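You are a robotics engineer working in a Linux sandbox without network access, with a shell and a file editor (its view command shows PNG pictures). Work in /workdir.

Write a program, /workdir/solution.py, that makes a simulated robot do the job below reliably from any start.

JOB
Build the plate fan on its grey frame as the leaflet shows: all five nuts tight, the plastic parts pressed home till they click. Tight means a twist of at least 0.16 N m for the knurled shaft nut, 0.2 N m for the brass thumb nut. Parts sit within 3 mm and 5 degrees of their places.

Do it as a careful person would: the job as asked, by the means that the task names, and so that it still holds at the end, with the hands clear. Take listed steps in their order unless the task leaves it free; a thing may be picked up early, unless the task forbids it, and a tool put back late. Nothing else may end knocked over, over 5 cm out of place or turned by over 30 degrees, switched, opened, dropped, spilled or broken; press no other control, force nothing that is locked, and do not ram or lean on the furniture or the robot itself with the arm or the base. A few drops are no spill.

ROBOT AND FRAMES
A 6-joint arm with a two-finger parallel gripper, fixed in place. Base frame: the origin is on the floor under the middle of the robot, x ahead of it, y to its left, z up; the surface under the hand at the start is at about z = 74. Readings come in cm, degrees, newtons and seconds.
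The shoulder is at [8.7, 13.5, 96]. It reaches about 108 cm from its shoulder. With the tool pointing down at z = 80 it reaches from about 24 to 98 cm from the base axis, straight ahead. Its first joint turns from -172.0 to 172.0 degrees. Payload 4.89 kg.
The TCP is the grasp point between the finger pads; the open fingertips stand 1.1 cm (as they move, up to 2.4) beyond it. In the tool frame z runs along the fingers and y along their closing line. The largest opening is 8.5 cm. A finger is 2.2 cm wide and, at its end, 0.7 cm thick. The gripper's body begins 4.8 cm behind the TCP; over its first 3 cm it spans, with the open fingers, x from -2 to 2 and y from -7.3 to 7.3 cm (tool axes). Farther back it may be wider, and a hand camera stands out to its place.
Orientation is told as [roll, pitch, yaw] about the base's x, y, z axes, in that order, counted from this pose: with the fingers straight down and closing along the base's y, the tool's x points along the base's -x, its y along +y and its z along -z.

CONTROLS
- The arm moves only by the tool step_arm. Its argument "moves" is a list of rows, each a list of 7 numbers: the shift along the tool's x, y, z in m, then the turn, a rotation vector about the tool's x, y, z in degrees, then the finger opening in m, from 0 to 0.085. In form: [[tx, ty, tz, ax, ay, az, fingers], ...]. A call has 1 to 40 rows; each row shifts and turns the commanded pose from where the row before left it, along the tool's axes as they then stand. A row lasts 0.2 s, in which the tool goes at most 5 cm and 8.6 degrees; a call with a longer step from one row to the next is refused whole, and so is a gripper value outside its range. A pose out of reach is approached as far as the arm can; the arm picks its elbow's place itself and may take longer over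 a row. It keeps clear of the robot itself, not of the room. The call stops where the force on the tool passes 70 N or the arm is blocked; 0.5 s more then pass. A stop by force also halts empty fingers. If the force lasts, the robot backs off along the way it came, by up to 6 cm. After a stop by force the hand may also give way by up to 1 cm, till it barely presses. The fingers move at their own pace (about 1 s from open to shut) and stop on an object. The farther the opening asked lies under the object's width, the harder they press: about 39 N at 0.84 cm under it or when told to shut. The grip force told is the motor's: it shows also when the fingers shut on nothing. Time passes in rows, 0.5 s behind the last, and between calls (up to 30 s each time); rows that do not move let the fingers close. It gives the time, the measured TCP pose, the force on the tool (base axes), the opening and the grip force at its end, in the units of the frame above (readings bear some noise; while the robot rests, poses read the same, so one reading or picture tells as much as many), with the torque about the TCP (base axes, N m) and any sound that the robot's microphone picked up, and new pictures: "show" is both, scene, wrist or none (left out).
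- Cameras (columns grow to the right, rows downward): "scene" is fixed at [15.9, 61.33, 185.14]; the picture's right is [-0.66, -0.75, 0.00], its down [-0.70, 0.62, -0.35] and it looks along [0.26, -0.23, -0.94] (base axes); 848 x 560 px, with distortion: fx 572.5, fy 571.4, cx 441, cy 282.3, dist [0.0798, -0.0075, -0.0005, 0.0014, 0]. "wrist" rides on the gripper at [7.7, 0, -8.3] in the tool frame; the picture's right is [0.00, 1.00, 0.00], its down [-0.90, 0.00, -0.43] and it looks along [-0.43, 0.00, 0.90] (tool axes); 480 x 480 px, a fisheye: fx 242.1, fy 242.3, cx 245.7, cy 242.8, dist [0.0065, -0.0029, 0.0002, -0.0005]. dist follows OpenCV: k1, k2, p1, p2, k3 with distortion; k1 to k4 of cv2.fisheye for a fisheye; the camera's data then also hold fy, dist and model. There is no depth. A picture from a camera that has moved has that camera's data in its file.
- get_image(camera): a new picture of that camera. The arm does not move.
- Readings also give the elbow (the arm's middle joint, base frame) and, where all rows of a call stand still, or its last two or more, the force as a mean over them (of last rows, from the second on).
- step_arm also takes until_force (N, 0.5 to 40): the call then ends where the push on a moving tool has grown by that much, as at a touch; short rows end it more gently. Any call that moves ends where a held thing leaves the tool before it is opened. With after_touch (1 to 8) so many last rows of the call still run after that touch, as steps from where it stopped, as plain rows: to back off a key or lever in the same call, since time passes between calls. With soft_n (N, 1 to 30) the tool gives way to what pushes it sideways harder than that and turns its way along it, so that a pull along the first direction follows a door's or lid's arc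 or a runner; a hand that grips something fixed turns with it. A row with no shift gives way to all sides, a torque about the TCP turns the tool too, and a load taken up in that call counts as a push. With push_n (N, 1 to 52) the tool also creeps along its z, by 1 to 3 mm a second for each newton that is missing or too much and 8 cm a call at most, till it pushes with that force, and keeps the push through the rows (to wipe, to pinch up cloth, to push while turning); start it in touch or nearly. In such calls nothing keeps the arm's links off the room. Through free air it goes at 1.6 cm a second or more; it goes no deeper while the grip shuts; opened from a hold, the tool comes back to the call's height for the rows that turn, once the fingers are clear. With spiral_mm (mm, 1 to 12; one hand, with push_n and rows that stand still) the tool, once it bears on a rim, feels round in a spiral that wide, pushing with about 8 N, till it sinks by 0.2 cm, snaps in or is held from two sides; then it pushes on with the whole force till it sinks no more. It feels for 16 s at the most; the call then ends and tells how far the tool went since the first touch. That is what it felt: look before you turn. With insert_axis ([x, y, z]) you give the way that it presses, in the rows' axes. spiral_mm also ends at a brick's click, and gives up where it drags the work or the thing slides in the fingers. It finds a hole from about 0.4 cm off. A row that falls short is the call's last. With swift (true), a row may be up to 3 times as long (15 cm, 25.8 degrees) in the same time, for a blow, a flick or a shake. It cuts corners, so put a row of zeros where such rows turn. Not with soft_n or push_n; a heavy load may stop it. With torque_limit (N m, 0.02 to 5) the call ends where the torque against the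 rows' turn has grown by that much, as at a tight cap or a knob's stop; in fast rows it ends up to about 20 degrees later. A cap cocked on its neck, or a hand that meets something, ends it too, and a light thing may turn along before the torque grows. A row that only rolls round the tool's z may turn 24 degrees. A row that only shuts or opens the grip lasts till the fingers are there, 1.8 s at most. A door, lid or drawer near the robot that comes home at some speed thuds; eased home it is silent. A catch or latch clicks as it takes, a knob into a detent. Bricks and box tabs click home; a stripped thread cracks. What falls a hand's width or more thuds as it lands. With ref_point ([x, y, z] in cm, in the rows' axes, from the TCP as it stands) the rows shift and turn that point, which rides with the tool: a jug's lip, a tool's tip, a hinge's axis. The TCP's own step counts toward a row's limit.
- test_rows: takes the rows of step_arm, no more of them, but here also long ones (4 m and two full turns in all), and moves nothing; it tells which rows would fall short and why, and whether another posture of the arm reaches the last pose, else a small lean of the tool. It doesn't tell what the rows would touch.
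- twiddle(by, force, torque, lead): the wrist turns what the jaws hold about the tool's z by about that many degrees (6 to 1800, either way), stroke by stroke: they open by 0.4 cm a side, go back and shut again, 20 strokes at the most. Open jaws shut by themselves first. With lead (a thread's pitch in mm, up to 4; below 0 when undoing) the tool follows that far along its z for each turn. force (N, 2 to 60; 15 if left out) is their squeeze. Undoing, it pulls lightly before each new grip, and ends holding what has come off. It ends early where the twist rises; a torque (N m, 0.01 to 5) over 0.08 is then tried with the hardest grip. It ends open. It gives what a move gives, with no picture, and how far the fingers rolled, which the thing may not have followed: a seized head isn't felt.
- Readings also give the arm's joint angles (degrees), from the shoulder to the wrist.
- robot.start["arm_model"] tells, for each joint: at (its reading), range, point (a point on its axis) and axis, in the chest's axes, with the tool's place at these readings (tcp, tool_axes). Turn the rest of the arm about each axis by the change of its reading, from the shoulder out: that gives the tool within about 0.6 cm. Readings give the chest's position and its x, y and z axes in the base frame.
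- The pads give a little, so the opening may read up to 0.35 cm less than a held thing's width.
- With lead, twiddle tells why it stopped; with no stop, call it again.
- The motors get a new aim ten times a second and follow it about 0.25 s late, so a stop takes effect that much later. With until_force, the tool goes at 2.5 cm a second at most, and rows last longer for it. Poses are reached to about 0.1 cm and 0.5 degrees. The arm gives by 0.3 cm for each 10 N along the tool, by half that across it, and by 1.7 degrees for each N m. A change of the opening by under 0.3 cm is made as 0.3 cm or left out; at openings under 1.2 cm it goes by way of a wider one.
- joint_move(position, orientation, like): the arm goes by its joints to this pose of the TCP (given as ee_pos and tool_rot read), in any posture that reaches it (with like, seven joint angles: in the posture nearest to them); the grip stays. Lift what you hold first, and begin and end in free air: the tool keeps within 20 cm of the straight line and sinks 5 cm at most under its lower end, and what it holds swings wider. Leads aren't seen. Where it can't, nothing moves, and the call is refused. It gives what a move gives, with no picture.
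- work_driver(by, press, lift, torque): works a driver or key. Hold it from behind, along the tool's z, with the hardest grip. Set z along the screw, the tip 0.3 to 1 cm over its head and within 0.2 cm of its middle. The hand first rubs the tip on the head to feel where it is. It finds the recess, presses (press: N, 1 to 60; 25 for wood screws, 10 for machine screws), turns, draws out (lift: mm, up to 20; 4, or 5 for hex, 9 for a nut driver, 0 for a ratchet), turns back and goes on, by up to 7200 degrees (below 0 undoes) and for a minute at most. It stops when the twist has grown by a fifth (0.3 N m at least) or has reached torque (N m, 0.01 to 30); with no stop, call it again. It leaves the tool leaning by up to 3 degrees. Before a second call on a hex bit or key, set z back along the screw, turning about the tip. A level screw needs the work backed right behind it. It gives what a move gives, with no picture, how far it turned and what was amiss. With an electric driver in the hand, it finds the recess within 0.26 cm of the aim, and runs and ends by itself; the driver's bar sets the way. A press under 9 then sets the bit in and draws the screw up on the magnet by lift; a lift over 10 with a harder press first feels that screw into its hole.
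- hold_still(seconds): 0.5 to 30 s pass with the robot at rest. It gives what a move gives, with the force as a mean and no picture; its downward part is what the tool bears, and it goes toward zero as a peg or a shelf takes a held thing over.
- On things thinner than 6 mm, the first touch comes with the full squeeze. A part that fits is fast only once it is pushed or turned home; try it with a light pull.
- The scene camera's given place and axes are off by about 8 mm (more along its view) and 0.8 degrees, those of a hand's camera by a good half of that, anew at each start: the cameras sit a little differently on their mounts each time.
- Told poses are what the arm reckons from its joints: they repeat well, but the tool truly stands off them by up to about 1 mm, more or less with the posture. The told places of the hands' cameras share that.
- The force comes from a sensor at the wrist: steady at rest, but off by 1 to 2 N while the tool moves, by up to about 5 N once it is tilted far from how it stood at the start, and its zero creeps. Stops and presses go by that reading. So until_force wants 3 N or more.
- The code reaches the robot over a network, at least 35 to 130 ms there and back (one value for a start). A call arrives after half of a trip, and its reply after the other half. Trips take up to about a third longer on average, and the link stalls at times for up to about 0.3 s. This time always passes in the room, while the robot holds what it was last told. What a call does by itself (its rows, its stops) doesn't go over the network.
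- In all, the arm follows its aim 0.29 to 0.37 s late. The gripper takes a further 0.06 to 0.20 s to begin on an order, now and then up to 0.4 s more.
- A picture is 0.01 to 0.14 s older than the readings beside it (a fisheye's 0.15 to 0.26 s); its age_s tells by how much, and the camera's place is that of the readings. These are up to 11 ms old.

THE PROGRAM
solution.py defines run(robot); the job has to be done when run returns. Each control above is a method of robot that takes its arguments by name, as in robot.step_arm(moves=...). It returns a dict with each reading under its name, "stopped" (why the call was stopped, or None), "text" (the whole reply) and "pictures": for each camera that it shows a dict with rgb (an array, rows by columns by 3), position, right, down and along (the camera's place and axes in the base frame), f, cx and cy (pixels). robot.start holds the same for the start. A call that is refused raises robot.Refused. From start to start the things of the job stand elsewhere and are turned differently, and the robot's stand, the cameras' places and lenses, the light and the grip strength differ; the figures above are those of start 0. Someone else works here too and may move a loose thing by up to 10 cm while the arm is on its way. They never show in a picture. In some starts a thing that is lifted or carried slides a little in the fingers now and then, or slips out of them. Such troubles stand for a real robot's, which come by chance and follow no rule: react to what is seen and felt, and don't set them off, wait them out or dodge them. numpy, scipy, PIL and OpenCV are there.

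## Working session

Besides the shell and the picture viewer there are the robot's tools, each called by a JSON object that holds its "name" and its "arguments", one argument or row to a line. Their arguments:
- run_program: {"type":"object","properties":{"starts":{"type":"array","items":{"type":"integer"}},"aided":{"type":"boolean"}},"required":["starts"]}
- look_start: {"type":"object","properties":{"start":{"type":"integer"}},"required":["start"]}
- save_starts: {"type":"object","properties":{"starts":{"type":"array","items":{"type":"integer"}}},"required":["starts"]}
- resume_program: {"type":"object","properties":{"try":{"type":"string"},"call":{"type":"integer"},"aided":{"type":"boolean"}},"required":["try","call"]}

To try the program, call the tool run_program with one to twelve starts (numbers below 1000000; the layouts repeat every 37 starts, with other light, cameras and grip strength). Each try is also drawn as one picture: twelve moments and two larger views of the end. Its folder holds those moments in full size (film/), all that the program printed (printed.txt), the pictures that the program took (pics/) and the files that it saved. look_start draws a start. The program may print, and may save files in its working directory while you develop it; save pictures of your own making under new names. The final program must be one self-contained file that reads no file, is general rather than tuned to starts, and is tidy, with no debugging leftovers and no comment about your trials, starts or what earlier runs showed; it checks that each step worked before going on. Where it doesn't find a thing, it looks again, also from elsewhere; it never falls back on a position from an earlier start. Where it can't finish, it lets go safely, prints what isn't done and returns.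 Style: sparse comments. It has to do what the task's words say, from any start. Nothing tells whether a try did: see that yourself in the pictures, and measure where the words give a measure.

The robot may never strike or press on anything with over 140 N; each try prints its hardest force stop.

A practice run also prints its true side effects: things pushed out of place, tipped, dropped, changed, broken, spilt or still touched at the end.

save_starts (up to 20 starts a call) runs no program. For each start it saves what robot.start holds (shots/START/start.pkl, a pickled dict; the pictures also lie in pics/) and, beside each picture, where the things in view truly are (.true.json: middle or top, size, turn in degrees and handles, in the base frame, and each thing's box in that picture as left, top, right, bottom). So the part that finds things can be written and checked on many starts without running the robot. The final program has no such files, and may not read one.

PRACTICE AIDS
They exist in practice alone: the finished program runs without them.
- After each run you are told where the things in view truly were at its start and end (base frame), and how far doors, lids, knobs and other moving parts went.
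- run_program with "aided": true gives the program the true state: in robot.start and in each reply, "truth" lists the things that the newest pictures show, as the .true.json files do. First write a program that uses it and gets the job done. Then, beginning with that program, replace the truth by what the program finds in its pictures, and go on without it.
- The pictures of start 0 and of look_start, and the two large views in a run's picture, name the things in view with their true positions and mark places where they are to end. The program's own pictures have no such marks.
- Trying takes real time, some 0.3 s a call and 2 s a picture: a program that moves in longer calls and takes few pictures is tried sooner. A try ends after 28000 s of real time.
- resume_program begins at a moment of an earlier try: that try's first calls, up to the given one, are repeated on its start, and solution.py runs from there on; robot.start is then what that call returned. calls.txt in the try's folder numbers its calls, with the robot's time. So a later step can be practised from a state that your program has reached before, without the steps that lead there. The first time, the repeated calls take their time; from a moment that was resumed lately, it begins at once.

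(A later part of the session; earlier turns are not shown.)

{"name": "run_program", "arguments": {
  "starts": [264,265,266,267,268,269,270,271,272,273,274,275],
  "aided": true
}}

```text
start 264: the program ran to its end; ended at 1940 s after 828 calls; force stops 0; side effects: none; picture: runs/033_start264/film.png
truly, at the start (base frame, cm): plate fan frame middle [51.8, 38.6, 79.5], turned -91.0 degrees; small stator middle [52.4, 1.0, 75.2], turned -178.0 degrees; sealed bearing middle [46.1, 60.9, 74.5], turned -114.0 degrees; sealed bearing middle [36.0, 42.4, 74.5], turned -117.0 degrees; brass spacer middle [29.3, 31.0, 74.6], turned 140.0 degrees; small rotor middle [40.9, 11.4, 76.9], turned -45.0 degrees; guard sleeve middle [33.1, 37.5, 75.8], turned -142.0 degrees; guard sleeve middle [38.9, 50.7, 75.8], turned -39.0 degrees; guard sleeve middle [31.0, 72.8, 75.8], turned -86.0 degrees; guard sleeve middle [35.4, 72.3, 75.8], turned -52.0 degrees; small wire guard middle [56.5, 77.8, 76.5], turned 79.0 degrees; knurled shaft nut middle [30.5, 24.8, 74.8], turned 16.0 degrees; blue impeller middle [54.3, 15.6, 75.6], turned -91.0 degrees; white nose cap middle [35.7, -2.1, 75.0], turned 62.0 degrees; terminal block middle [28.9, 43.1, 75.1], turned 72.0 degrees; small capacitor middle [53.8, 57.7, 75.3], turned -124.0 degrees
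truly, at the end (base frame, cm): plate fan frame middle [51.8, 38.6, 79.5], turned -91.0 degrees; small rotor middle [51.8, 41.7, 77.8], turned -31.0 degrees; guard sleeve middle [33.1, 37.5, 75.8], turned -142.0 degrees; guard sleeve middle [38.9, 50.7, 75.8], turned -39.0 degrees; guard sleeve middle [31.0, 72.8, 75.8], turned -86.0 degrees; guard sleeve middle [35.4, 72.3, 75.8], turned -52.0 degrees; small wire guard middle [56.5, 77.8, 76.5], turned 79.0 degrees; knurled shaft nut middle [51.8, 41.7, 81.2], turned -5.0 degrees; blue impeller middle [54.3, 15.6, 75.6], turned -91.0 degrees; white nose cap middle [35.7, -2.1, 75.0], turned 62.0 degrees; terminal block middle [28.9, 43.1, 75.1], turned 72.0 degrees; small capacitor middle [53.8, 57.7, 75.3], turned -124.0 degrees; terminal cover middle [64.4, -7.7, 75.9], turned -90.0 degrees; brass thumb nut middle [38.2, 33.7, 74.8], turned -8.0 degrees; brass thumb nut middle [31.4, 79.0, 74.8], turned -144.0 degrees; brass thumb nut middle [39.5, 84.3, 74.8], turned 147.0 degrees
real 2106s

start 265: the program ran to its end; ended at 2431 s after 1009 calls; force stops 0; side effects: none; picture: runs/033_start265/film.png
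truly, at the start (base frame, cm): plate fan frame middle [62.0, -21.6, 79.5], turned -142.0 degrees; small stator middle [37.7, -22.0, 75.2], turned 56.0 degrees; sealed bearing middle [66.5, 2.8, 74.5], turned 96.0 degrees; sealed bearing middle [40.8, -15.0, 74.5], turned -150.0 degrees; brass spacer middle [61.1, -0.2, 74.6], turned 180.0 degrees; small rotor middle [26.7, -41.6, 76.9], turned 118.0 degrees; guard sleeve middle [58.9, 4.0, 75.8], turned 175.0 degrees; guard sleeve middle [69.8, -3.9, 75.8], turned 18.0 degrees; guard sleeve middle [73.1, 1.5, 75.8], turned 1.0 degrees; guard sleeve middle [65.5, 9.5, 75.8], turned 142.0 degrees; small wire guard middle [92.3, 1.0, 76.5], turned -30.0 degrees; knurled shaft nut middle [39.2, -34.1, 74.8], turned -90.0 degrees; blue impeller middle [47.3, -46.0, 75.6], turned -165.0 degrees; white nose cap middle [27.1, -55.6, 75.0], turned 67.0 degrees; terminal block middle [32.9, -26.7, 75.1], turned 167.0 degrees; small capacitor middle [53.5, -9.3, 75.3], turned 37.0 degrees
truly, at the end (base frame, cm): plate fan frame middle [61.2, -28.4, 79.5], turned -146.0 degrees; small rotor middle [63.8, -26.7, 77.8], turned -5.0 degrees; guard sleeve middle [58.9, 4.0, 75.8], turned 175.0 degrees; guard sleeve middle [69.8, -3.9, 75.8], turned 18.0 degrees; guard sleeve middle [73.1, 1.5, 75.8], turned 1.0 degrees; guard sleeve middle [65.5, 9.5, 75.8], turned 142.0 degrees; small wire guard middle [92.3, 1.0, 76.5], turned -30.0 degrees; blue impeller middle [63.7, -26.7, 79.1], turned -161.0 degrees; white nose cap middle [63.8, -26.7, 81.7], turned 35.0 degrees; terminal block middle [52.0, -32.5, 76.0], turned 34.0 degrees; small capacitor middle [53.5, -9.3, 75.3], turned 37.0 degrees; terminal cover middle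 [41.2, -67.0, 75.9], turned -130.0 degrees; brass thumb nut middle [76.9, -6.4, 74.8], turned 159.0 degrees; brass thumb nut middle [77.3, -30.6, 74.8], turned -134.0 degrees; brass thumb nut middle [79.8, 15.6, 74.8], turned 56.0 degrees; brass thumb nut middle [87.1, 23.8, 74.8], turned 12.0 degrees
real 2569s

start 266: the program ran to its end; ended at 2825 s after 1266 calls; force stops 0; side effects: none; picture: runs/033_start266/film.png
truly, at the start (base frame, cm): plate fan frame middle [50.9, 56.7, 79.5], turned -45.0 degrees; small stator middle [62.7, 30.0, 75.2], turned 39.0 degrees; sealed bearing middle [20.1, 64.3, 74.5], turned -2.0 degrees; sealed bearing middle [33.0, 53.1, 74.5], turned -143.0 degrees; brass spacer middle [55.8, 71.8, 74.6], turned -176.0 degrees; small rotor middle [67.4, 16.9, 76.9], turned -79.0 degrees; guard sleeve middle [41.5, 76.7, 75.8], turned 104.0 degrees; guard sleeve middle [23.7, 54.0, 75.8], turned -33.0 degrees; guard sleeve middle [34.1, 45.7, 75.8], turned 123.0 degrees; guard sleeve middle [20.4, 77.5, 75.8], turned -108.0 degrees; small wire guard middle [30.9, 89.9, 76.5], turned -31.0 degrees; knurled shaft nut middle [27.3, 51.2, 74.8], turned 84.0 degrees; blue impeller middle [75.1, 43.0, 75.6], turned -37.0 degrees; white nose cap middle [52.2, 34.7, 75.0], turned -129.0 degrees; terminal block middle [45.0, 39.9, 75.1], turned 45.0 degrees; small capacitor middle [12.8, 79.7, 75.3], turned -130.0 degrees
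truly, at the end (base frame, cm): plate fan frame middle [50.9, 56.6, 79.5], turned -45.0 degrees; small rotor middle [48.7, 58.8, 77.8], turned 7.0 degrees; guard sleeve middle [41.5, 76.7, 75.8], turned 104.0 degrees; guard sleeve middle [23.7, 54.0, 75.8], turned -33.0 degrees; guard sleeve middle [34.1, 45.7, 75.8], turned 123.0 degrees; guard sleeve middle [20.4, 77.5, 75.8], turned -108.0 degrees; small wire guard middle [30.9, 89.9, 76.5], turned -31.0 degrees; blue impeller middle [48.8, 58.8, 79.1], turned -12.0 degrees; white nose cap middle [48.7, 58.9, 81.8], turned -74.0 degrees; terminal cover middle [57.9, 49.6, 76.4], turned -45.0 degrees; brass thumb nut middle [16.6, 68.8, 74.8], turned 95.0 degrees; brass thumb nut middle [22.4, 59.0, 74.8], turned -77.0 degrees; brass thumb nut middle [35.2, 72.7, 74.8], turned -153.0 degrees; brass thumb nut middle [10.5, 87.3, 74.8], turned 114.0 degrees; plate fan leaflet middle [78.2, 78.0, 87.3], turned -32.0 degrees
real 3217s

start 267: the program ran to its end; ended at 2378 s after 1052 calls; force stops 0; side effects: none; picture: runs/033_start267/film.png
truly, at the start (base frame, cm): plate fan frame middle [61.4, 32.3, 79.5], turned -1.0 degrees; small stator middle [55.3, -12.4, 75.2], turned -128.0 degrees; sealed bearing middle [52.1, 10.9, 74.5], turned -19.0 degrees; sealed bearing middle [42.2, 16.4, 74.5], turned -126.0 degrees; brass spacer middle [50.5, 61.5, 74.6], turned 84.0 degrees; small rotor middle [51.5, 4.0, 76.9], turned -90.0 degrees; guard sleeve middle [72.6, 45.8, 75.8], turned 44.0 degrees; guard sleeve middle [70.5, 73.8, 75.8], turned 34.0 degrees; guard sleeve middle [48.4, 67.6, 75.8], turned 102.0 degrees; guard sleeve middle [41.9, 59.1, 75.8], turned -113.0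 degrees; small wire guard middle [63.5, 60.0, 76.5], turned -90.0 degrees; knurled shaft nut middle [49.9, 17.2, 74.8], turned 15.0 degrees; blue impeller middle [69.4, 9.2, 75.6], turned -86.0 degrees; white nose cap middle [43.1, 4.9, 75.0], turned -166.0 degrees; terminal block middle [48.7, 47.6, 75.1], turned -155.0 degrees; small capacitor middle [44.5, 40.7, 75.3], turned 86.0 degrees
truly, at the end (base frame, cm): plate fan frame middle [61.3, 32.4, 79.5], turned -1.0 degrees; small rotor middle [58.2, 32.5, 77.8], turned -81.0 degrees; guard sleeve middle [72.6, 45.8, 75.8], turned 44.0 degrees; guard sleeve middle [70.5, 73.8, 75.8], turned 34.0 degrees; guard sleeve middle [48.4, 67.6, 75.8], turned 102.0 degrees; guard sleeve middle [41.9, 59.1, 75.8], turned -113.0 degrees; small wire guard middle [63.5, 60.0, 76.5], turned -90.0 degrees; blue impeller middle [58.2, 32.3, 79.1], turned -87.0 degrees; white nose cap middle [58.2, 32.5, 81.8], turned 10.0 degrees; terminal cover middle [71.2, 32.1, 76.4], turned 179.0 degrees; brass thumb nut middle [43.8, 73.4, 74.8], turned -177.0 degrees; brass thumb nut middle [37.4, 44.6, 74.8], turned 21.0 degrees; brass thumb nut middle [48.8, 74.0, 74.8], turned 6.0 degrees; brass thumb nut middle [51.1, 53.2, 74.8], turned -119.0 degrees; plate fan leaflet middle [92.8, 35.4, 87.3], turned -97.0 degrees
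real 2448s

start 268: the program ran to its end; ended at 3298 s after 1336 calls; force stops 0; side effects: none; picture: runs/033_start268/film.png
truly, at the start (base frame, cm): plate fan frame middle [71.3, 53.0, 79.5], turned -91.0 degrees; small stator middle [48.1, 28.4, 75.2], turned 127.0 degrees; sealed bearing middle [55.3, 51.8, 74.5], turned -12.0 degrees; sealed bearing middle [43.7, 78.2, 74.5], turned -130.0 degrees; brass spacer middle [55.3, 32.1, 74.6], turned -162.0 degrees; small rotor middle [56.8, 24.4, 76.9], turned -93.0 degrees; guard sleeve middle [47.6, 50.6, 75.8], turned -88.0 degrees; guard sleeve middle [58.1, 66.0, 75.8], turned 73.0 degrees; guard sleeve middle [49.5, 78.5, 75.8], turned 135.0 degrees; guard sleeve middle [54.8, 62.5, 75.8], turned 169.0 degrees; small wire guard middle [68.6, 79.0, 76.5], turned -87.0 degrees; knurled shaft nut middle [46.2, 18.0, 74.8], turned 127.0 degrees; blue impeller middle [70.9, 29.8, 75.6], turned -92.0 degrees; white nose cap middle [56.5, 11.4, 75.0], turned 144.0 degrees; terminal block middle [64.2, 19.3, 75.1], turned 27.0 degrees; small capacitor middle [47.3, 84.5, 75.3], turned -54.0 degrees
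truly, at the end (base frame, cm): plate fan frame middle [69.0, 53.2, 79.5], turned -98.0 degrees; small rotor middle [69.4, 56.2, 77.8], turned -110.0 degrees; guard sleeve middle [47.6, 50.6, 75.8], turned -88.0 degrees; guard sleeve middle [58.1, 66.0, 75.8], turned 73.0 degrees; guard sleeve middle [49.5, 78.5, 75.8], turned 135.0 degrees; guard sleeve middle [54.8, 62.5, 75.8], turned 169.0 degrees; small wire guard middle [68.6, 79.0, 76.5], turned -87.0 degrees; blue impeller middle [69.4, 56.1, 79.1], turned -109.0 degrees; white nose cap middle [69.4, 56.1, 81.8], turned 137.0 degrees; terminal cover middle [67.7, 43.3, 76.4], turned -97.0 degrees; brass thumb nut middle [44.7, 64.3, 74.8], turned 15.0 degrees; brass thumb nut middle [49.0, 57.3, 74.8], turned -165.0 degrees; brass thumb nut middle [51.8, 71.0, 74.8], turned 34.0 degrees; brass thumb nut middle [55.9, 84.1, 74.8], turned 170.0 degrees; blue plate fan bench bin middle [104.0, 13.0, 79.0], turned -88.0 degrees; yellow plate fan bench bin middle [104.0, -3.5, 79.0], turned -93.0 degrees
real 3709s

start 269: the program ran to its end; ended at 1503 s after 559 calls; force stops 0; side effects: none; picture: runs/033_start269/film.png
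truly, at the start (base frame, cm): plate fan frame middle [51.5, 37.4, 79.5], turned 2.0 degrees; small stator middle [47.8, 17.2, 75.2], turned 174.0 degrees; sealed bearing middle [46.3, 55.3, 74.5], turned -134.0 degrees; sealed bearing middle [37.5, 60.8, 74.5], turned 69.0 degrees; brass spacer middle [37.7, 73.8, 74.6], turned 55.0 degrees; small rotor middle [39.0, -5.2, 76.9], turned -169.0 degrees; guard sleeve middle [45.9, 83.7, 75.8], turned -74.0 degrees; guard sleeve middle [51.4, 76.4, 75.8], turned -15.0 degrees; guard sleeve middle [44.6, 65.4, 75.8], turned 146.0 degrees; guard sleeve middle [34.5, 87.0, 75.8], turned 153.0 degrees; small wire guard middle [67.1, 66.1, 76.5], turned 32.0 degrees; knurled shaft nut middle [58.9, 19.8, 74.8], turned -11.0 degrees; blue impeller middle [60.5, 9.4, 75.6], turned -90.0 degrees; white nose cap middle [48.9, -9.2, 75.0], turned 69.0 degrees; terminal block middle [59.5, -8.0, 75.1], turned -89.0 degrees; small capacitor middle [51.1, 62.9, 75.3], turned -32.0 degrees
truly, at the end (base frame, cm): plate fan frame middle [51.5, 37.4, 79.5], turned 2.0 degrees; sealed bearing middle [48.4, 37.3, 79.9], turned -162.0 degrees; small rotor middle [48.3, 37.3, 77.8], turned -51.0 degrees; guard sleeve middle [45.9, 83.7, 75.8], turned -74.0 degrees; guard sleeve middle [51.4, 76.4, 75.8], turned -15.0 degrees; guard sleeve middle [44.6, 65.4, 75.8], turned 146.0 degrees; guard sleeve middle [34.5, 87.0, 75.8], turned 153.0 degrees; small wire guard middle [67.1, 66.1, 76.5], turned 32.0 degrees; knurled shaft nut middle [56.6, 15.4, 75.1], turned -26.0 degrees; blue impeller middle [60.7, 9.4, 75.6], turned -83.0 degrees; white nose cap middle [48.9, -9.2, 75.0], turned 69.0 degrees; terminal block middle [59.5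, -8.0, 75.1], turned -89.0 degrees; small capacitor middle [51.1, 62.9, 75.3], turned -32.0 degrees; terminal cover middle [76.7, -10.3, 75.9], turned 27.0 degrees; brass thumb nut middle [34.9, 49.9, 74.8], turned 26.0 degrees; brass thumb nut middle [48.0, 71.0, 74.8], turned -94.0 degrees
real 1814s

start 270: the program ran to its end; ended at 2942 s after 1321 calls; force stops 0; side effects: none; picture: runs/033_start270/film.png
truly, at the start (base frame, cm): plate fan frame middle [51.0, 48.9, 79.5], turned -90.0 degrees; small stator middle [31.6, 48.6, 75.2], turned 158.0 degrees; sealed bearing middle [31.5, 59.8, 74.5], turned -162.0 degrees; sealed bearing middle [35.1, 12.5, 74.5], turned 105.0 degrees; brass spacer middle [64.6, 43.3, 74.6], turned 19.0 degrees; small rotor middle [43.0, 19.3, 76.9], turned -95.0 degrees; guard sleeve middle [41.5, 71.6, 75.8], turned -60.0 degrees; guard sleeve middle [33.8, 54.6, 75.8], turned 12.0 degrees; guard sleeve middle [29.6, 79.7, 75.8], turned -156.0 degrees; guard sleeve middle [41.0, 66.6, 75.8], turned -161.0 degrees; small wire guard middle [58.5, 75.3, 76.5], turned 84.0 degrees; knurled shaft nut middle [29.7, 67.9, 74.8], turned 0.0 degrees; blue impeller middle [62.7, 24.6, 75.6], turned -81.0 degrees; white nose cap middle [35.1, 20.7, 75.0], turned -90.0 degrees; terminal block middle [28.6, 20.0, 75.1], turned 105.0 degrees; small capacitor middle [35.7, 70.9, 75.3], turned 0.0 degrees
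truly, at the end (base frame, cm): plate fan frame middle [50.8, 49.2, 79.5], turned -92.0 degrees; small rotor middle [50.9, 52.3, 77.8], turned -104.0 degrees; guard sleeve middle [43.2, 60.6, 81.4], turned -21.0 degrees; guard sleeve middle [42.7, 44.5, 81.4], turned -139.0 degrees; guard sleeve middle [59.2, 60.1, 81.4], turned 23.0 degrees; guard sleeve middle [58.7, 44.0, 81.4], turned -144.0 degrees; small wire guard middle [51.0, 52.4, 82.5], turned 88.0 degrees; blue impeller middle [50.9, 52.2, 79.1], turned -123.0 degrees; white nose cap middle [50.9, 52.3, 81.8], turned 117.0 degrees; terminal cover middle [50.6, 39.3, 76.4], turned -91.0 degrees; brass thumb nut middle [47.2, 91.6, 74.8], turned 40.0 degrees; brass thumb nut middle [40.3, 89.2, 74.8], turned -111.0 degrees; brass thumb nut middle [39.8, 82.8, 74.8], turned -114.0 degrees; brass thumb nut middle [33.0, 96.6, 74.8], turned -77.0 degrees; plate fan leaflet middle [81.8, 58.9, 87.3], turned -89.0 degrees
real 3585s

start 271: the program ran to its end; ended at 3414 s after 1466 calls; force stops 0; side effects: none; picture: runs/033_start271/film.png
truly, at the start (base frame, cm): plate fan frame middle [66.0, 48.9, 79.5], turned -90.0 degrees; small stator middle [49.5, 11.7, 75.2], turned -124.0 degrees; sealed bearing middle [47.3, 64.9, 74.5], turned -65.0 degrees; sealed bearing middle [45.9, 41.7, 74.5], turned 112.0 degrees; brass spacer middle [80.5, 48.2, 74.6], turned 110.0 degrees; small rotor middle [58.2, 24.8, 76.9], turned -91.0 degrees; guard sleeve middle [46.1, 73.2, 75.8], turned -3.0 degrees; guard sleeve middle [51.3, 90.4, 75.8], turned 119.0 degrees; guard sleeve middle [50.1, 85.6, 75.8], turned -155.0 degrees; guard sleeve middle [54.5, 84.5, 75.8], turned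 -88.0 degrees; small wire guard middle [66.6, 74.2, 76.5], turned -88.0 degrees; knurled shaft nut middle [51.2, 19.7, 74.8], turned -127.0 degrees; blue impeller middle [73.1, 25.4, 75.6], turned -79.0 degrees; white nose cap middle [59.0, 10.0, 75.0], turned 160.0 degrees; terminal block middle [45.2, 29.1, 75.1], turned 11.0 degrees; small capacitor middle [50.7, 52.8, 75.3], turned 173.0 degrees
truly, at the end (base frame, cm): plate fan frame middle [63.7, 47.4, 79.5], turned -88.0 degrees; small rotor middle [63.6, 50.4, 77.8], turned -101.0 degrees; guard sleeve middle [71.4, 58.7, 81.4], turned -88.0 degrees; guard sleeve middle [55.9, 42.2, 81.4], turned -160.0 degrees; guard sleeve middle [55.4, 58.2, 81.4], turned -83.0 degrees; guard sleeve middle [71.9, 42.7, 81.4], turned 64.0 degrees; small wire guard middle [63.7, 50.5, 82.5], turned 2.0 degrees; blue impeller middle [63.5, 50.4, 79.1], turned -180.0 degrees; white nose cap middle [63.6, 50.4, 81.8], turned 160.0 degrees; terminal cover middle [64.0, 37.5, 76.4], turned -89.0 degrees; brass thumb nut middle [52.8, 68.0, 74.8], turned 62.0 degrees; brass thumb nut middle [52.0, 58.6, 74.8], turned 164.0 degrees; brass thumb nut middle [71.9, 42.7, 84.3], turned 162.0 degrees; brass thumb nut middle [60.6, 26.4, 74.8], turned -45.0 degrees
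real 4005s

start 272: the program ran to its end; ended at 3179 s after 1281 calls; force stops 0; side effects: none; picture: runs/033_start272/film.png
truly, at the start (base frame, cm): plate fan frame middle [62.6, 29.8, 79.5], turned -89.0 degrees; small stator middle [43.6, -3.8, 75.2], turned -60.0 degrees; sealed bearing middle [76.8, 28.1, 74.5], turned 15.0 degrees; sealed bearing middle [45.8, 28.7, 74.5], turned -96.0 degrees; brass spacer middle [47.8, 66.5, 74.6], turned -40.0 degrees; small rotor middle [52.7, -9.5, 76.9], turned -100.0 degrees; guard sleeve middle [38.6, 57.4, 75.8], turned 1.0 degrees; guard sleeve middle [50.8, 47.1, 75.8], turned 140.0 degrees; guard sleeve middle [55.3, 69.7, 75.8], turned -74.0 degrees; guard sleeve middle [49.7, 57.7, 75.8], turned 179.0 degrees; small wire guard middle [65.2, 54.6, 76.5], turned -92.0 degrees; knurled shaft nut middle [47.4, 5.6, 74.8], turned -67.0 degrees; blue impeller middle [61.9, 7.3, 75.6], turned -85.0 degrees; white nose cap middle [62.7, -6.8, 75.0], turned 130.0 degrees; terminal block middle [40.8, 28.2, 75.1], turned -128.0 degrees; small capacitor middle [43.3, 20.4, 75.3], turned 122.0 degrees
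truly, at the end (base frame, cm): plate fan frame middle [62.6, 30.0, 79.5], turned -89.0 degrees; small rotor middle [62.6, 33.0, 77.8], turned -68.0 degrees; guard sleeve middle [54.8, 24.9, 81.4], turned 173.0 degrees; guard sleeve middle [70.8, 25.3, 81.4], turned 171.0 degrees; guard sleeve middle [70.3, 41.2, 81.4], turned -123.0 degrees; guard sleeve middle [54.3, 40.8, 81.4], turned 137.0 degrees; small wire guard middle [62.5, 33.0, 82.5], turned -89.0 degrees; blue impeller middle [62.6, 32.9, 79.1], turned -74.0 degrees; white nose cap middle [62.6, 33.0, 81.7], turned 151.0 degrees; terminal cover middle [62.8, 20.1, 76.4], turned 91.0 degrees; brass thumb nut middle [48.5, 37.7, 74.8], turned 174.0 degrees; brass thumb nut middle [70.7, 25.3, 84.3], turned 100.0 degrees; brass thumb nut middle [38.0, 63.0, 74.8], turned 71.0 degrees; brass thumb nut middle [54.3, 40.9, 84.3], turned 72.0 degrees; plate fan leaflet middle [91.2, 34.4, 87.3], turned -93.0 degrees
real 4051s

start 273: the program ran to its end; ended at 3339 s after 1375 calls; force stops 0; side effects: none; picture: runs/033_start273/film.png
truly, at the start (base frame, cm): plate fan frame middle [64.3, -47.8, 79.5], turned -134.0 degrees; small stator middle [51.5, -24.8, 75.2], turned 110.0 degrees; sealed bearing middle [48.2, -40.0, 74.5], turned 37.0 degrees; sealed bearing middle [40.0, -47.7, 74.5], turned -61.0 degrees; brass spacer middle [67.6, -10.1, 74.6], turned 115.0 degrees; small rotor middle [34.3, -55.1, 76.9], turned 174.0 degrees; guard sleeve middle [77.4, -5.4, 75.8], turned -148.0 degrees; guard sleeve middle [83.4, -4.8, 75.8], turned -111.0 degrees; guard sleeve middle [93.4, -1.0, 75.8], turned -30.0 degrees; guard sleeve middle [65.6, -26.9, 75.8], turned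 -173.0 degrees; small wire guard middle [85.6, -22.2, 76.5], turned 133.0 degrees; knurled shaft nut middle [44.3, -43.3, 74.8], turned -65.0 degrees; blue impeller middle [49.8, -67.0, 75.6], turned -133.0 degrees; white nose cap middle [36.0, -72.1, 75.0], turned 136.0 degrees; terminal block middle [41.1, -59.4, 75.1], turned -105.0 degrees; small capacitor middle [78.8, -37.4, 75.3], turned 24.0 degrees
truly, at the end (base frame, cm): plate fan frame middle [64.3, -47.8, 79.5], turned -133.0 degrees; small rotor middle [66.5, -45.6, 77.8], turned -159.0 degrees; guard sleeve middle [66.2, -34.2, 81.4], turned 50.0 degrees; guard sleeve middle [55.1, -45.8, 81.4], turned -144.0 degrees; guard sleeve middle [77.7, -45.2, 81.4], turned -167.0 degrees; small wire guard middle [66.5, -45.6, 82.5], turned 137.0 degrees; blue impeller middle [66.4, -45.8, 79.1], turned -106.0 degrees; white nose cap middle [66.5, -45.6, 81.8], turned -170.0 degrees; terminal cover middle [57.5, -55.0, 76.4], turned -133.0 degrees; brass thumb nut middle [70.5, -26.6, 74.8], turned -39.0 degrees; brass thumb nut middle [66.1, -34.2, 84.3], turned -117.0 degrees; brass thumb nut middle [66.8, -56.9, 84.3], turned 150.0 degrees; brass thumb nut middle [52.2, -34.9, 74.8], turned -147.0 degrees; plate fan leaflet middle [82.6, -68.6, 87.3], turned -151.0 degrees
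real 4120s

start 274: the program ran to its end; ended at 2843 s after 1244 calls; force stops 0; side effects: none; picture: runs/033_start274/film.png
truly, at the start (base frame, cm): plate fan frame middle [54.5, 39.8, 79.5], turned -90.0 degrees; small stator middle [37.8, 14.6, 75.2], turned -155.0 degrees; sealed bearing middle [37.0, 53.7, 74.5], turned 69.0 degrees; sealed bearing middle [35.1, 23.6, 74.5], turned -43.0 degrees; brass spacer middle [38.5, 63.8, 74.6], turned -128.0 degrees; small rotor middle [44.3, 4.0, 76.9], turned -66.0 degrees; guard sleeve middle [37.8, 47.8, 75.8], turned -163.0 degrees; guard sleeve middle [39.4, 68.9, 75.8], turned -6.0 degrees; guard sleeve middle [39.6, 74.0, 75.8], turned -175.0 degrees; guard sleeve middle [44.9, 66.0, 75.8], turned -78.0 degrees; small wire guard middle [59.1, 68.5, 76.5], turned -73.0 degrees; knurled shaft nut middle [39.7, 32.4, 74.8], turned 91.0 degrees; blue impeller middle [64.5, 12.1, 75.6], turned -94.0 degrees; white nose cap middle [60.9, -10.1, 75.0], turned -158.0 degrees; terminal block middle [45.2, 15.6, 75.1], turned 127.0 degrees; small capacitor middle [46.2, 90.4, 75.3], turned -40.0 degrees
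truly, at the end (base frame, cm): plate fan frame middle [54.5, 39.7, 79.5], turned -90.0 degrees; small rotor middle [54.5, 42.8, 77.8], turned -27.0 degrees; guard sleeve middle [46.4, 34.9, 81.4], turned 136.0 degrees; guard sleeve middle [62.5, 34.7, 81.4], turned 127.0 degrees; guard sleeve middle [46.5, 50.8, 81.4], turned -128.0 degrees; small wire guard middle [59.1, 68.5, 76.5], turned -73.0 degrees; blue impeller middle [54.6, 42.7, 79.1], turned -23.0 degrees; white nose cap middle [54.5, 42.8, 81.8], turned -139.0 degrees; terminal cover middle [54.4, 29.8, 76.4], turned 90.0 degrees; brass thumb nut middle [39.8, 38.5, 74.8], turned 108.0 degrees; brass thumb nut middle [71.7, 51.8, 74.8], turned 37.0 degrees; brass thumb nut middle [38.5, 82.2, 74.8], turned 98.0 degrees; brass thumb nut middle [45.2, 80.2, 74.8], turned 6.0 degrees
real 3339s

start 275: the program ran to its end; ended at 3579 s after 1623 calls; force stops 0; side effects: none; picture: runs/033_start275/film.png
truly, at the start (base frame, cm): plate fan frame middle [55.2, 33.7, 79.5], turned -91.0 degrees; small stator middle [47.5, 6.9, 75.2], turned 88.0 degrees; sealed bearing middle [46.6, 57.5, 74.5], turned -66.0 degrees; sealed bearing middle [44.6, 14.9, 74.5], turned 169.0 degrees; brass spacer middle [32.4, 44.2, 74.6], turned -170.0 degrees; small rotor middle [38.9, -4.3, 76.9], turned -86.0 degrees; guard sleeve middle [68.7, 44.3, 75.8], turned -49.0 degrees; guard sleeve middle [39.0, 23.7, 75.8], turned -19.0 degrees; guard sleeve middle [36.2, 67.0, 75.8], turned 45.0 degrees; guard sleeve middle [50.9, 65.2, 75.8], turned 86.0 degrees; small wire guard middle [66.9, 59.7, 76.5], turned 7.0 degrees; knurled shaft nut middle [39.5, 17.2, 74.8], turned 67.0 degrees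; blue impeller middle [59.8, 7.6, 75.6], turned -93.0 degrees; white nose cap middle [74.3, -13.0, 75.0], turned -34.0 degrees; terminal block middle [71.6, 17.8, 75.1], turned -158.0 degrees; small capacitor middle [45.3, 66.9, 75.3], turned 70.0 degrees
truly, at the end (base frame, cm): plate fan frame middle [54.9, 33.9, 79.5], turned -91.0 degrees; small rotor middle [55.0, 37.0, 77.8], turned 65.0 degrees; guard sleeve middle [47.1, 45.2, 81.4], turned -81.0 degrees; guard sleeve middle [63.1, 44.8, 81.4], turned -111.0 degrees; guard sleeve middle [46.7, 29.1, 81.4], turned -136.0 degrees; guard sleeve middle [62.7, 28.8, 81.4], turned 34.0 degrees; small wire guard middle [55.0, 37.0, 82.5], turned -1.0 degrees; blue impeller middle [55.0, 36.8, 79.1], turned -82.0 degrees; white nose cap middle [55.0, 37.0, 81.7], turned -14.0 degrees; terminal cover middle [54.7, 24.0, 76.4], turned 89.0 degrees; brass thumb nut middle [57.3, 77.0, 74.8], turned -68.0 degrees; brass thumb nut middle [41.6, 49.3, 74.8], turned -113.0 degrees; brass thumb nut middle [39.4, 58.4, 74.8], turned 20.0 degrees; brass thumb nut middle [62.9, 14.9, 74.8], turned -103.0 degrees; plate fan leaflet middle [87.7, 26.4, 87.3], turned -87.0 degrees; blue plate fan bench bin middle [94.0, -7.0, 79.0], turned -88.0 degrees
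real 4088s
```

```bash
cd /workdir/runs; for d in 033*; do echo == $d; grep -h "DROP\|FALLEN\|take_out\|END\|SLIP\|RAISED\|FISH slide" $d/events.txt | sed 's/ G((.*->/ ->/' | cut -c1-118; done
```

```text
== 033_start264
70 DROP stator (0.08 -0.01 16.05)
81 FALLEN stator -> (0.09 -0.12)stator~(5.33 5.46)2.38 tips 1.1 truth ((-0.00 -0.10 1.80 0))
103 take_out stator (51.86 41.70 269.12) -> True 
183 DROP bearing (0.00 0.04 16.00)
195 FALLEN bearing -> (0.05 0.05)bearing~(3.39 3.54)0.98 tips 3.0 truth ((-0.10 0.00 3.70 0) (-0.50 -15.90 0.50 0))
217 take_out bearing (51.86 41.64 269.12) -> True 
292 DROP spacer (0.00 -0.01 11.03)
304 FALLEN spacer -> (0.20 0.30)spacer~(2.12 2.12)1.13 tips 3.8 truth ((-0.10 0.00 4.80 0))
328 take_out spacer (51.85 41.64 269.15) -> True 
419 DROP bearing (0.00 0.00 10.94)
431 FALLEN bearing -> (-0.03 -0.02)bearing~(3.45 3.68)0.98 tips 4.6 truth ((-0.00 -0.00 5.90 0) (-0.00 0.10 3.70 0))
455 take_out bearing (51.83 41.66 269.14) -> True 
533 DROP rotor (-0.06 -0.16 14.11)
545 FALLEN rotor -> (-0.10 -1.40)rotor~(4.60 5.20)6.20 tips 7.5 truth ((-0.00 -1.10 6.60 22))
567 take_out rotor (51.87 41.66 269.22) -> True 
685 DROP shaft nut (0.22 0.23 16.00)
696 FALLEN shaft nut -> None truth ((15.80 -18.70 1.40 90))
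723 SLIP False shaft nut tcp (32.83 25.91 16.00) src (32.87 25.96 495.00) [([33.1, 26.4, 75.4], 90)]
734 FALLEN shaft nut -> None truth ((15.50 -18.50 1.40 90))
826 END Failed('TEST OVER') 
== 033_start265
189 SLIP False bearing tcp (40.81 -14.96 15.99) src (40.81 -14.97 0.00) [([64.5, -19.7, 77.7], 0), ([41.0, -14.9, 74.5
200 FALLEN bearing -> None truth ((-0.00 0.10 3.70 0) (15.60 -18.20 0.50 0))
305 DROP rotor (0.07 -0.23 14.13)
317 FALLEN rotor -> (0.10 -0.90)rotor~(4.20 4.60)6.20 tips 7.8 truth ((0.10 -0.40 6.60 17))
340 take_out rotor (64.44 -19.65 217.91) -> True 
381 DROP rotor (-0.00 -0.02 18.78)
392 FALLEN rotor -> None truth ((-0.00 0.10 3.80 0))
417 take_out rotor (64.46 -19.65 217.93) -> True 
497 DROP shaft nut (0.10 0.07 16.00)
508 FALLEN shaft nut -> (6.64 -0.36)shaft nut~(2.64 2.34)1.91 tips 0.9 truth ((6.70 -0.40 1.80 53))
522 FISH slide (-0.47 -4.41 0.00) went (-0.49 -4.26 0.00)
533 FALLEN shaft nut -> (5.50 -1.27)shaft nut~(2.65 2.21)2.00 tips 1.0 truth ((5.30 -1.50 1.40 90))
547 FISH slide (-0.25 -2.99 0.00) went (-0.21 -2.86 0.00)
558 FALLEN shaft nut -> (3.66 -3.70)shaft nut~(1.29 2.27)2.80 tips 1.0 truth ((3.60 -3.60 1.40 90))
580 take_out shaft nut~(1.29 2.27)2.80 (58.70 -25.71 261.00) -> True 
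735 DROP nose cap (-0.00 0.03 10.92)
747 FALLEN nose cap -> (-0.10 0.00)nose cap~(3.60 3.80)3.95 tips 8.3 truth ((0.00 0.00 7.80 0))
768 take_out nose cap (63.80 -26.66 214.08) -> True 
801 DROP nose cap (0.14 -0.06 16.00)
812 FALLEN nose cap -> (0.00 0.00)nose cap~(3.60 3.60)4.17 tips 8.4 truth ((0.00 0.00 7.80 0))
836 take_out nose cap (63.79 -26.64 214.14) -> True 
916 DROP terminal block (12.99 -1.80 5.47)
928 FALLEN terminal block -> (12.80 -1.80)terminal block~(2.00 3.60)1.78 tips 1.2 truth ((13.00 -1.70 2.10 0))
952 take_out terminal block (52.00 -32.44 214.12) -> True 
1007 END Failed('TEST OVER') 
== 033_start266
73 DROP stator (-0.16 0.16 16.07)
86 FALLEN stator -> (-0.10 0.00)stator~(5.20 5.40)2.38 tips 0.9 truth ((0.00 -0.10 1.80 0))
112 take_out stator (48.72 58.86 314.75) -> True 
280 DROP spacer (0.00 -0.15 11.08)
292 FALLEN spacer -> (-0.25 0.05)spacer~(1.98 2.12)1.13 tips 3.6 truth ((-0.00 0.00 4.80 0))
316 take_out spacer (48.70 58.86 314.76) -> True 
391 SLIP False bearing tcp (33.04 53.11 16.06) src (33.05 53.05 0.00) [([48.7, 58.9, 77.7], 0), ([32.1, 54.2, 74.5], 0
402 FALLEN bearing -> None truth ((-0.00 0.00 3.70 0) (-8.40 -15.10 0.50 0))
484 DROP rotor (0.00 0.01 14.12)
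497 FALLEN rotor -> None truth ((-0.00 0.00 3.80 0))
523 take_out rotor (48.70 58.86 314.71) -> True 
815 DROP terminal block (13.01 -1.80 16.35)
826 FALLEN terminal block -> (12.80 -1.90)terminal block~(2.20 3.60)1.78 tips 1.4 truth ((13.10 -1.80 2.10 0))
850 take_out terminal block (56.55 48.37 314.93) -> True 
948 DROP capacitor (12.99 1.80 7.21)
960 FALLEN capacitor -> (10.80 2.40)capacitor~(0.80 1.20)3.60 tips 1.2 truth ((13.00 1.80 2.30 0))
986 take_out capacitor (59.11 50.92 315.03) -> True 
1073 DROP cover (13.00 -0.08 16.89)
1084 FALLEN cover -> (12.50 -0.00)cover~(5.00 6.80)4.77 tips 4.1 truth ((13.00 -0.00 2.50 0))
1105 SLIP False cover tcp (65.20 37.51 17.73) src (57.83 49.64 315.03) []
1106 take_out cover (57.83 49.64 315.03) -> False 
1116 FALLEN cover -> None truth ()
1264 END Failed('TEST OVER') 
== 033_start267
113 DROP bearing (-0.03 0.00 10.98)
126 FALLEN bearing -> (0.05 0.05)bearing~(3.25 3.39)0.98 tips 3.2 truth ((-0.10 -0.10 3.70 0))
150 take_out bearing (58.26 32.47 358.66) -> True 
284 DROP bearing (-0.01 -0.00 16.00)
295 FALLEN bearing -> (0.10 0.00)bearing~(3.20 3.40)0.98 tips 4.8 truth ((0.00 -0.10 3.70 0) (0.00 -0.10 5.90 0))
315 take_out bearing (58.26 32.46 358.60) -> True 
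562 DROP nose cap (-0.03 -0.00 10.96)
574 FALLEN nose cap -> (-0.00 -0.00)nose cap~(3.60 3.60)4.17 tips 8.4 truth ((-0.00 0.00 7.80 0))
594 take_out nose cap (58.23 32.47 358.62) -> True 
756 DROP capacitor (13.03 1.80 7.26)
769 FALLEN capacitor -> None truth ((13.00 1.70 2.30 0))
794 take_out capacitor (71.26 33.96 358.61) -> True 
884 DROP cover (12.83 -0.25 16.95)
897 FALLEN cover -> (12.50 0.00)cover~(4.60 6.80)5.18 tips 4.1 truth ((13.00 -0.10 2.50 0))
919 take_out cover (71.24 32.19 358.65) -> True 
957 DROP cover (13.00 -0.01 8.18)
971 FALLEN cover -> (12.60 0.00)cover~(7.20 4.80)4.69 tips 3.9 truth ((13.00 -0.10 2.50 0))
996 take_out cover (71.24 32.19 358.70) -> True 
1050 END Failed('TEST OVER') 
== 033_start268
152 DROP spacer (0.00 0.01 11.03)
166 FALLEN spacer -> (0.35 -0.15)spacer~(2.12 2.26)1.13 tips 3.8 truth ((-0.20 -0.00 4.80 0))
190 take_out spacer (71.33 55.95 268.96) -> True 
359 DROP shaft nut (-0.00 -0.03 11.04)
372 FALLEN shaft nut -> (-0.03 -0.12)shaft nut~(2.09 2.69)2.09 tips 8.1 truth ((-0.20 -0.00 7.90 0))
390 SLIP False shaft nut tcp (71.32 55.91 22.86) src (71.31 55.91 268.98) [([71.3, 56.0, 81.9], 0)]
391 take_out shaft nut (71.31 55.91 268.98) -> False 
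402 FALLEN shaft nut -> (0.18 -0.21)shaft nut~(2.28 2.58)2.00 tips 8.1 truth ((-0.10 0.00 7.90 0))
426 SLIP False shaft nut tcp (53.28 44.91 20.92) src (71.07 55.69 228.00) [([52.0, 41.0, 74.7], 180)]
427 take_out shaft nut~(2.28 2.58)2.00 (71.07 55.69 228.00) -> False 
437 FALLEN shaft nut -> None truth ()
689 DROP terminal block (13.04 -1.80 5.40)
701 FALLEN terminal block -> (12.90 -1.80)terminal block~(2.40 3.80)1.78 tips 1.4 truth ((12.80 -1.80 2.10 0))
724 take_out terminal block (69.24 42.73 269.16) -> True 
902 DROP cover (13.00 0.03 16.98)
914 FALLEN cover -> (12.40 -0.70)cover~(7.00 5.20)4.45 tips 4.5 truth ((12.80 -0.50 2.60 4))
930 take_out cover (71.04 42.68 269.14) -> False 
942 FALLEN cover -> (12.60 -0.70)cover~(7.00 5.20)4.45 tips 4.5 truth ((12.80 -0.50 2.60 4))
955 take_out cover~(7.00 5.20)4.45 (70.34 43.12 179.13) -> False 
966 FALLEN cover -> (12.50 -0.70)cover~(7.00 5.00)4.63 tips 4.5 truth ((12.80 -0.50 2.60 4))
978 take_out cover~(7.00 5.00)4.63 (68.36 43.23 176.10) -> False 
989 FALLEN cover -> (12.50 -0.50)cover~(7.00 5.00)4.63 tips 4.5 truth ((12.80 -0.50 2.60 4))
1011 take_out cover~(7.00 5.00)4.63 (68.54 43.24 176.00) -> False 
1023 FALLEN cover -> (12.50 -0.10)cover~(7.00 4.60)5.04 tips 4.5 truth ((12.80 -0.00 2.50 0))
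1036 take_out cover~(7.00 4.60)5.04 (68.95 43.20 176.01) -> False 
1048 FALLEN cover -> (12.30 -0.10)cover~(7.00 5.00)4.63 tips 4.5 truth ((12.80 0.00 2.50 0))
1061 take_out cover~(7.00 5.00)4.63 (69.01 43.63 176.17) -> False 
1074 FALLEN cover -> (12.30 -0.10)cover~(5.40 6.60)4.55 tips 4.5 truth ((12.90 -0.00 2.40 0))
1088 take_out cover~(5.40 6.60)4.55 (67.60 43.88 82.30) -> False 
1101 FALLEN cover -> (12.40 -0.10)cover~(5.20 6.60)4.72 tips 4.5 truth ((12.90 -0.10 2.40 0))
1117 take_out cover~(5.20 6.60)4.72 (67.62 43.77 82.30) -> False 
1129 FALLEN cover -> (12.50 -0.10)cover~(5.00 6.60)4.91 tips 4.5 truth ((12.90 -0.10 2.40 0))
1145 take_out cover~(5.00 6.60)4.91 (67.60 43.67 82.37) -> False 
1158 FALLEN cover -> (12.40 -0.10)cover~(4.80 6.60)5.12 tips 4.5 truth ((12.90 -0.10 2.40 0))
1171 take_out cover~(4.80 6.60)5.12 (67.64 43.78 82.39) -> False 
1183 FALLEN cover -> (12.50 -0.10)cover~(5.00 6.60)4.91 tips 4.5 truth ((12.90 -0.10 2.40 0))
1199 take_out cover~(5.00 6.60)4.91 (67.63 43.66 82.44) -> False 
1211 FALLEN cover -> (12.50 -0.10)cover~(4.60 6.60)5.34 tips 4.5 truth ((12.90 -0.10 2.40 0))
1223 take_out cover~(4.60 6.60)5.34 (67.65 43.67 82.48) -> False 
1334 locate cover RAISED Failed('no cover was found')
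1334 END Failed('no cover was found') 
== 033_start269
305 DROP rotor (-0.06 -0.13 14.15)
317 FALLEN rotor -> None truth ((0.00 0.10 3.80 0))
338 take_out rotor (48.38 37.27 1.49) -> True 
419 DROP shaft nut (0.17 -0.15 11.09)
430 FALLEN shaft nut -> None truth ()
557 locate shaft nut RAISED Failed('no shaft nut was found')
557 END Failed('no shaft nut was found') 
== 033_start270
69 DROP stator (0.01 0.16 16.08)
80 FALLEN stator -> (0.06 -0.06)stator~(5.50 5.57)2.38 tips 0.9 truth ((0.00 -0.00 1.80 0))
105 take_out stator (51.04 52.01 270.15) -> True 
344 DROP rotor (-0.12 -0.21 14.10)
356 FALLEN rotor -> None truth ((-0.00 -0.00 3.80 0))
381 take_out rotor (51.02 52.00 270.11) -> True 
503 DROP impeller (0.20 -0.16 13.16)
515 FALLEN impeller -> (0.86 -1.38)impeller tips 8.0 truth ((0.60 -0.80 7.50 29))
535 take_out impeller (49.71 51.13 0.00) -> True 
621 DROP nose cap (-0.06 -0.15 11.00)
633 FALLEN nose cap -> (0.10 0.10)nose cap~(3.80 3.80)3.74 tips 8.3 truth ((-0.00 -0.00 7.80 0))
654 take_out nose cap (51.04 51.97 270.11) -> True 
903 DROP sleeve (8.00 8.07 16.86)
914 FALLEN sleeve -> None truth ((-1.80 -17.20 1.80 0) (8.10 7.90 7.40 0))
936 take_out sleeve (58.76 44.11 268.53) -> True 
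1165 SLIP False guard tcp (58.76 75.03 19.49) src (58.58 75.29 84.15) [([43.2, 60.6, 81.4], 0), ([42.8, 44.5, 81.4], 0
1177 FALLEN guard -> None truth ()
1218 SLIP False guard tcp (65.96 21.28 19.36) src (65.96 21.28 67.62) [([43.2, 60.6, 81.4], 0), ([42.8, 44.5, 81.4], 0
1231 FALLEN guard -> None truth ()
1252 DROP guard (0.18 -0.11 14.76)
1266 FALLEN guard -> (-0.06 -0.03)guard tips 10.1 truth ((-0.00 -0.10 8.50 0))
1289 take_out guard (50.95 52.33 0.00) -> True 
1319 END Failed('TEST OVER') 
== 033_start271
105 DROP bearing (0.00 0.01 10.94)
117 FALLEN bearing -> (0.10 -0.10)bearing~(3.68 3.68)0.98 tips 3.0 truth ((-0.00 0.00 3.70 0))
140 take_out bearing (65.96 51.96 270.09) -> True 
403 DROP impeller (-0.00 -0.03 17.55)
414 FALLEN impeller -> (0.02 -0.03)impeller tips 6.0 truth ((0.10 -0.00 5.30 0))
434 take_out impeller (65.91 51.90 0.00) -> True 
660 DROP cover (13.09 0.00 16.91)
674 FALLEN cover -> (12.40 0.00)cover~(5.20 6.80)4.59 tips 4.3 truth ((12.90 0.00 2.50 0))
699 take_out cover (65.67 38.84 269.16) -> True 
776 FISH slide (-2.52 -1.63 0.00) went (-2.38 -1.52 0.00)
1053 DROP sleeve (-8.09 8.07 15.52)
1066 FALLEN sleeve -> None truth ((8.00 8.10 7.40 0) (-8.00 -7.90 7.40 0) (7.90 -7.90 7.40 0) (-7.90 8.10 7.40 0))
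1090 take_out sleeve (71.38 58.65 271.59) -> True 
1221 DROP thumb nut (7.75 7.87 14.34)
1234 FALLEN thumb nut -> (5.30 5.90)thumb nut~(2.55 2.55)1.50 tips 10.0 truth ((-17.90 -10.20 0.80 0))
1258 take_out thumb nut~(2.55 2.55)1.50 (69.64 45.28 136.74) -> True 
1427 DROP thumb nut (-8.00 -7.97 16.00)
1438 FALLEN thumb nut -> (-8.00 -8.00)thumb nut~(2.26 2.26)1.69 tips 11.3 truth ()
1464 take_out thumb nut (55.38 58.18 271.69) -> True 
1464 END Failed('TEST OVER') 
== 033_start272
222 DROP bearing (0.00 0.01 10.92)
234 FALLEN bearing -> (0.00 0.00)bearing~(3.20 3.20)0.98 tips 5.0 truth ((-0.00 -0.00 3.70 0) (-0.00 -0.00 5.90 0))
259 take_out bearing (62.60 32.88 270.56) -> True 
513 DROP terminal block (13.02 -1.80 5.36)
525 FALLEN terminal block -> (12.80 -1.90)terminal block~(2.20 4.00)1.78 tips 1.2 truth ((13.00 -1.80 2.10 0))
548 take_out terminal block (60.87 19.89 270.55) -> True 
641 DROP capacitor (13.05 2.03 7.24)
654 FALLEN capacitor -> (12.40 0.90)capacitor~(3.00 4.00)2.00 tips 2.2 truth ((13.10 0.90 2.50 90))
670 take_out capacitor (64.45 19.93 270.54) -> False 
681 FALLEN capacitor -> (12.30 0.70)capacitor~(3.00 4.20)2.00 tips 2.2 truth ((13.10 1.00 2.50 90))
694 take_out capacitor~(3.00 4.20)2.00 (63.41 20.62 0.60) -> False 
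705 FALLEN capacitor -> (12.50 1.60)capacitor~(2.80 4.20)2.00 tips 1.4 truth ((13.00 1.70 2.20 73))
728 take_out capacitor~(2.80 4.20)2.00 (64.29 20.41 0.60) -> True 
1051 DROP guard (-0.02 0.03 14.76)
1063 FALLEN guard -> (0.01 -0.01)guard tips 10.2 truth ((-0.00 -0.00 8.50 0))
1088 take_out guard (62.59 33.08 0.00) -> True 
1150 DROP thumb nut (8.00 8.03 14.28)
1163 FALLEN thumb nut -> (7.95 7.95)thumb nut~(2.26 2.40)1.59 tips 11.3 truth ()
1186 take_out thumb nut (70.84 25.30 271.70) -> True 
1279 END Failed('TEST OVER') 
== 033_start273
104 SLIP False bearing tcp (48.13 -39.92 16.03) src (48.19 -39.97 0.00) [([48.2, -39.9, 74.5], 0), ([40.0, -47.7, 74.5
115 FALLEN bearing -> None truth ((8.50 -17.20 0.50 0))
143 SLIP False bearing tcp (48.14 -39.97 16.08) src (48.16 -39.91 0.00) [([47.5, -39.5, 74.5], 0), ([40.0, -47.7, 74.5
154 FALLEN bearing -> None truth ((8.70 -17.90 0.50 0))
229 DROP spacer (-0.17 0.08 11.07)
241 FALLEN spacer -> (-0.30 -0.23)spacer~(2.08 2.12)1.13 tips 3.8 truth ((-0.00 0.00 4.80 0))
265 take_out spacer (66.48 -45.61 226.31) -> True 
524 DROP nose cap (0.00 -0.01 11.00)
537 FALLEN nose cap -> (0.30 0.10)nose cap~(3.80 4.20)3.39 tips 8.4 truth ((0.00 -0.00 7.80 0))
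558 take_out nose cap (66.51 -45.61 226.27) -> True 
874 DROP sleeve (-8.00 -8.02 15.44)
886 FALLEN sleeve -> None truth ((7.90 8.00 7.40 0) (-13.00 -13.60 1.80 0) (-8.00 -8.00 7.40 0))
909 take_out sleeve (66.21 -34.32 226.39) -> True 
1288 DROP thumb nut (-8.00 -7.97 14.34)
1300 FALLEN thumb nut -> (-8.00 -7.90)thumb nut~(2.20 2.40)1.64 tips 11.3 truth ((-8.10 -7.90 10.90 0))
1324 take_out thumb nut (66.16 -34.24 226.77) -> True 
1373 END Failed('TEST OVER') 
== 033_start274
280 DROP shaft nut (0.00 -0.03 16.00)
291 FALLEN shaft nut -> (-0.24 0.07)shaft nut~(2.28 2.31)2.23 tips 8.1 truth ((-0.10 -0.00 7.90 0))
313 take_out shaft nut (54.51 42.79 269.67) -> True 
415 DROP impeller (-0.00 -0.04 13.17)
426 FALLEN impeller -> (17.55 6.67)impeller tips 2.8 truth ((17.40 6.50 2.00 7))
453 take_out impeller (61.03 25.14 0.00) -> True 
594 SLIP False terminal block tcp (45.12 15.49 16.39) src (45.19 15.50 127.17) [([44.7, 16.3, 75.1], 0)]
607 FALLEN terminal block -> None truth ()
773 DROP cover (13.00 0.00 8.14)
786 FALLEN cover -> (12.70 0.00)cover~(5.00 6.80)4.77 tips 4.1 truth ()
809 take_out cover (54.40 29.73 269.82) -> True 
1032 DROP sleeve (8.21 -7.91 15.49)
1045 FALLEN sleeve -> (9.50 1.10)sleeve~(1.40 1.00)3.56 tips 0.7 truth ((-8.10 -8.00 7.40 0) (8.00 8.10 7.40 0) (9.30 
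1055 take_out sleeve~(1.40 1.00)3.56 (55.51 33.20 179.85) -> False 
1069 FALLEN sleeve -> None truth ((-8.10 -8.00 7.40 0) (8.00 8.10 7.40 0) (9.30 0.90 1.20 90) (-5.10 -16.60 1.80 0))
1242 locate sleeve RAISED Failed('no sleeve was found')
1242 END Failed('no sleeve was found') 
== 033_start275
110 SLIP False bearing tcp (46.46 57.44 16.01) src (46.47 57.44 0.00) [([47.0, 57.2, 74.5], 0)]
122 FALLEN bearing -> None truth ((22.10 -10.30 0.50 0))
391 SLIP False rotor tcp (38.85 -4.19 18.76) src (38.85 -4.22 0.00) [([38.9, -4.3, 76.9], 0)]
402 FALLEN rotor -> None truth ()
433 SLIP False rotor tcp (38.82 -4.20 18.71) src (38.82 -4.20 0.00) [([40.4, -2.8, 76.9], 0)]
444 FALLEN rotor -> None truth ()
476 DROP rotor (-0.00 0.04 14.04)
489 FALLEN rotor -> None truth ((0.10 0.10 3.80 0))
514 take_out rotor (54.99 36.88 269.43) -> True 
626 SLIP False impeller tcp (59.76 7.76 17.49) src (59.76 7.79 0.00) [([59.3, 6.9, 75.6], 1)]
637 FALLEN impeller -> None truth ()
806 DROP capacitor (12.80 1.57 7.27)
818 FALLEN capacitor -> None truth ((15.60 10.80 1.00 90))
831 take_out capacitor (56.59 23.86 269.40) -> False 
971 SLIP False capacitor tcp (59.03 12.12 16.01) src (59.80 11.94 164.05) [([60.6, 11.7, 75.0], 90)]
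982 FALLEN capacitor -> None truth ((25.10 6.00 1.00 90))
1150 DROP cover (13.00 0.01 16.94)
1161 FALLEN cover -> (12.50 0.00)cover~(5.00 6.80)4.77 tips 4.1 truth ((12.90 0.10 2.50 0))
1185 take_out cover (54.61 23.95 268.86) -> True 
1388 SLIP False sleeve tcp (47.76 31.48 16.93) src (38.96 23.69 0.00) [([47.1, 45.2, 81.4], 0), ([40.9, 26.8, 74.8], 9
1399 FALLEN sleeve -> None truth ((8.00 8.10 7.40 0) (8.00 -8.00 7.40 0) (10.50 -13.80 0.80 90) (-8.10 -7.90 7.40 0))
1412 take_out sleeve (63.04 44.81 268.83) -> False 
1586 DROP thumb nut (8.08 7.91 16.00)
1597 FALLEN thumb nut -> (8.00 8.00)thumb nut~(2.40 2.40)1.50 tips 11.3 truth ()
1621 take_out thumb nut (62.72 28.79 268.92) -> True 
1621 END Failed('TEST OVER') 
```

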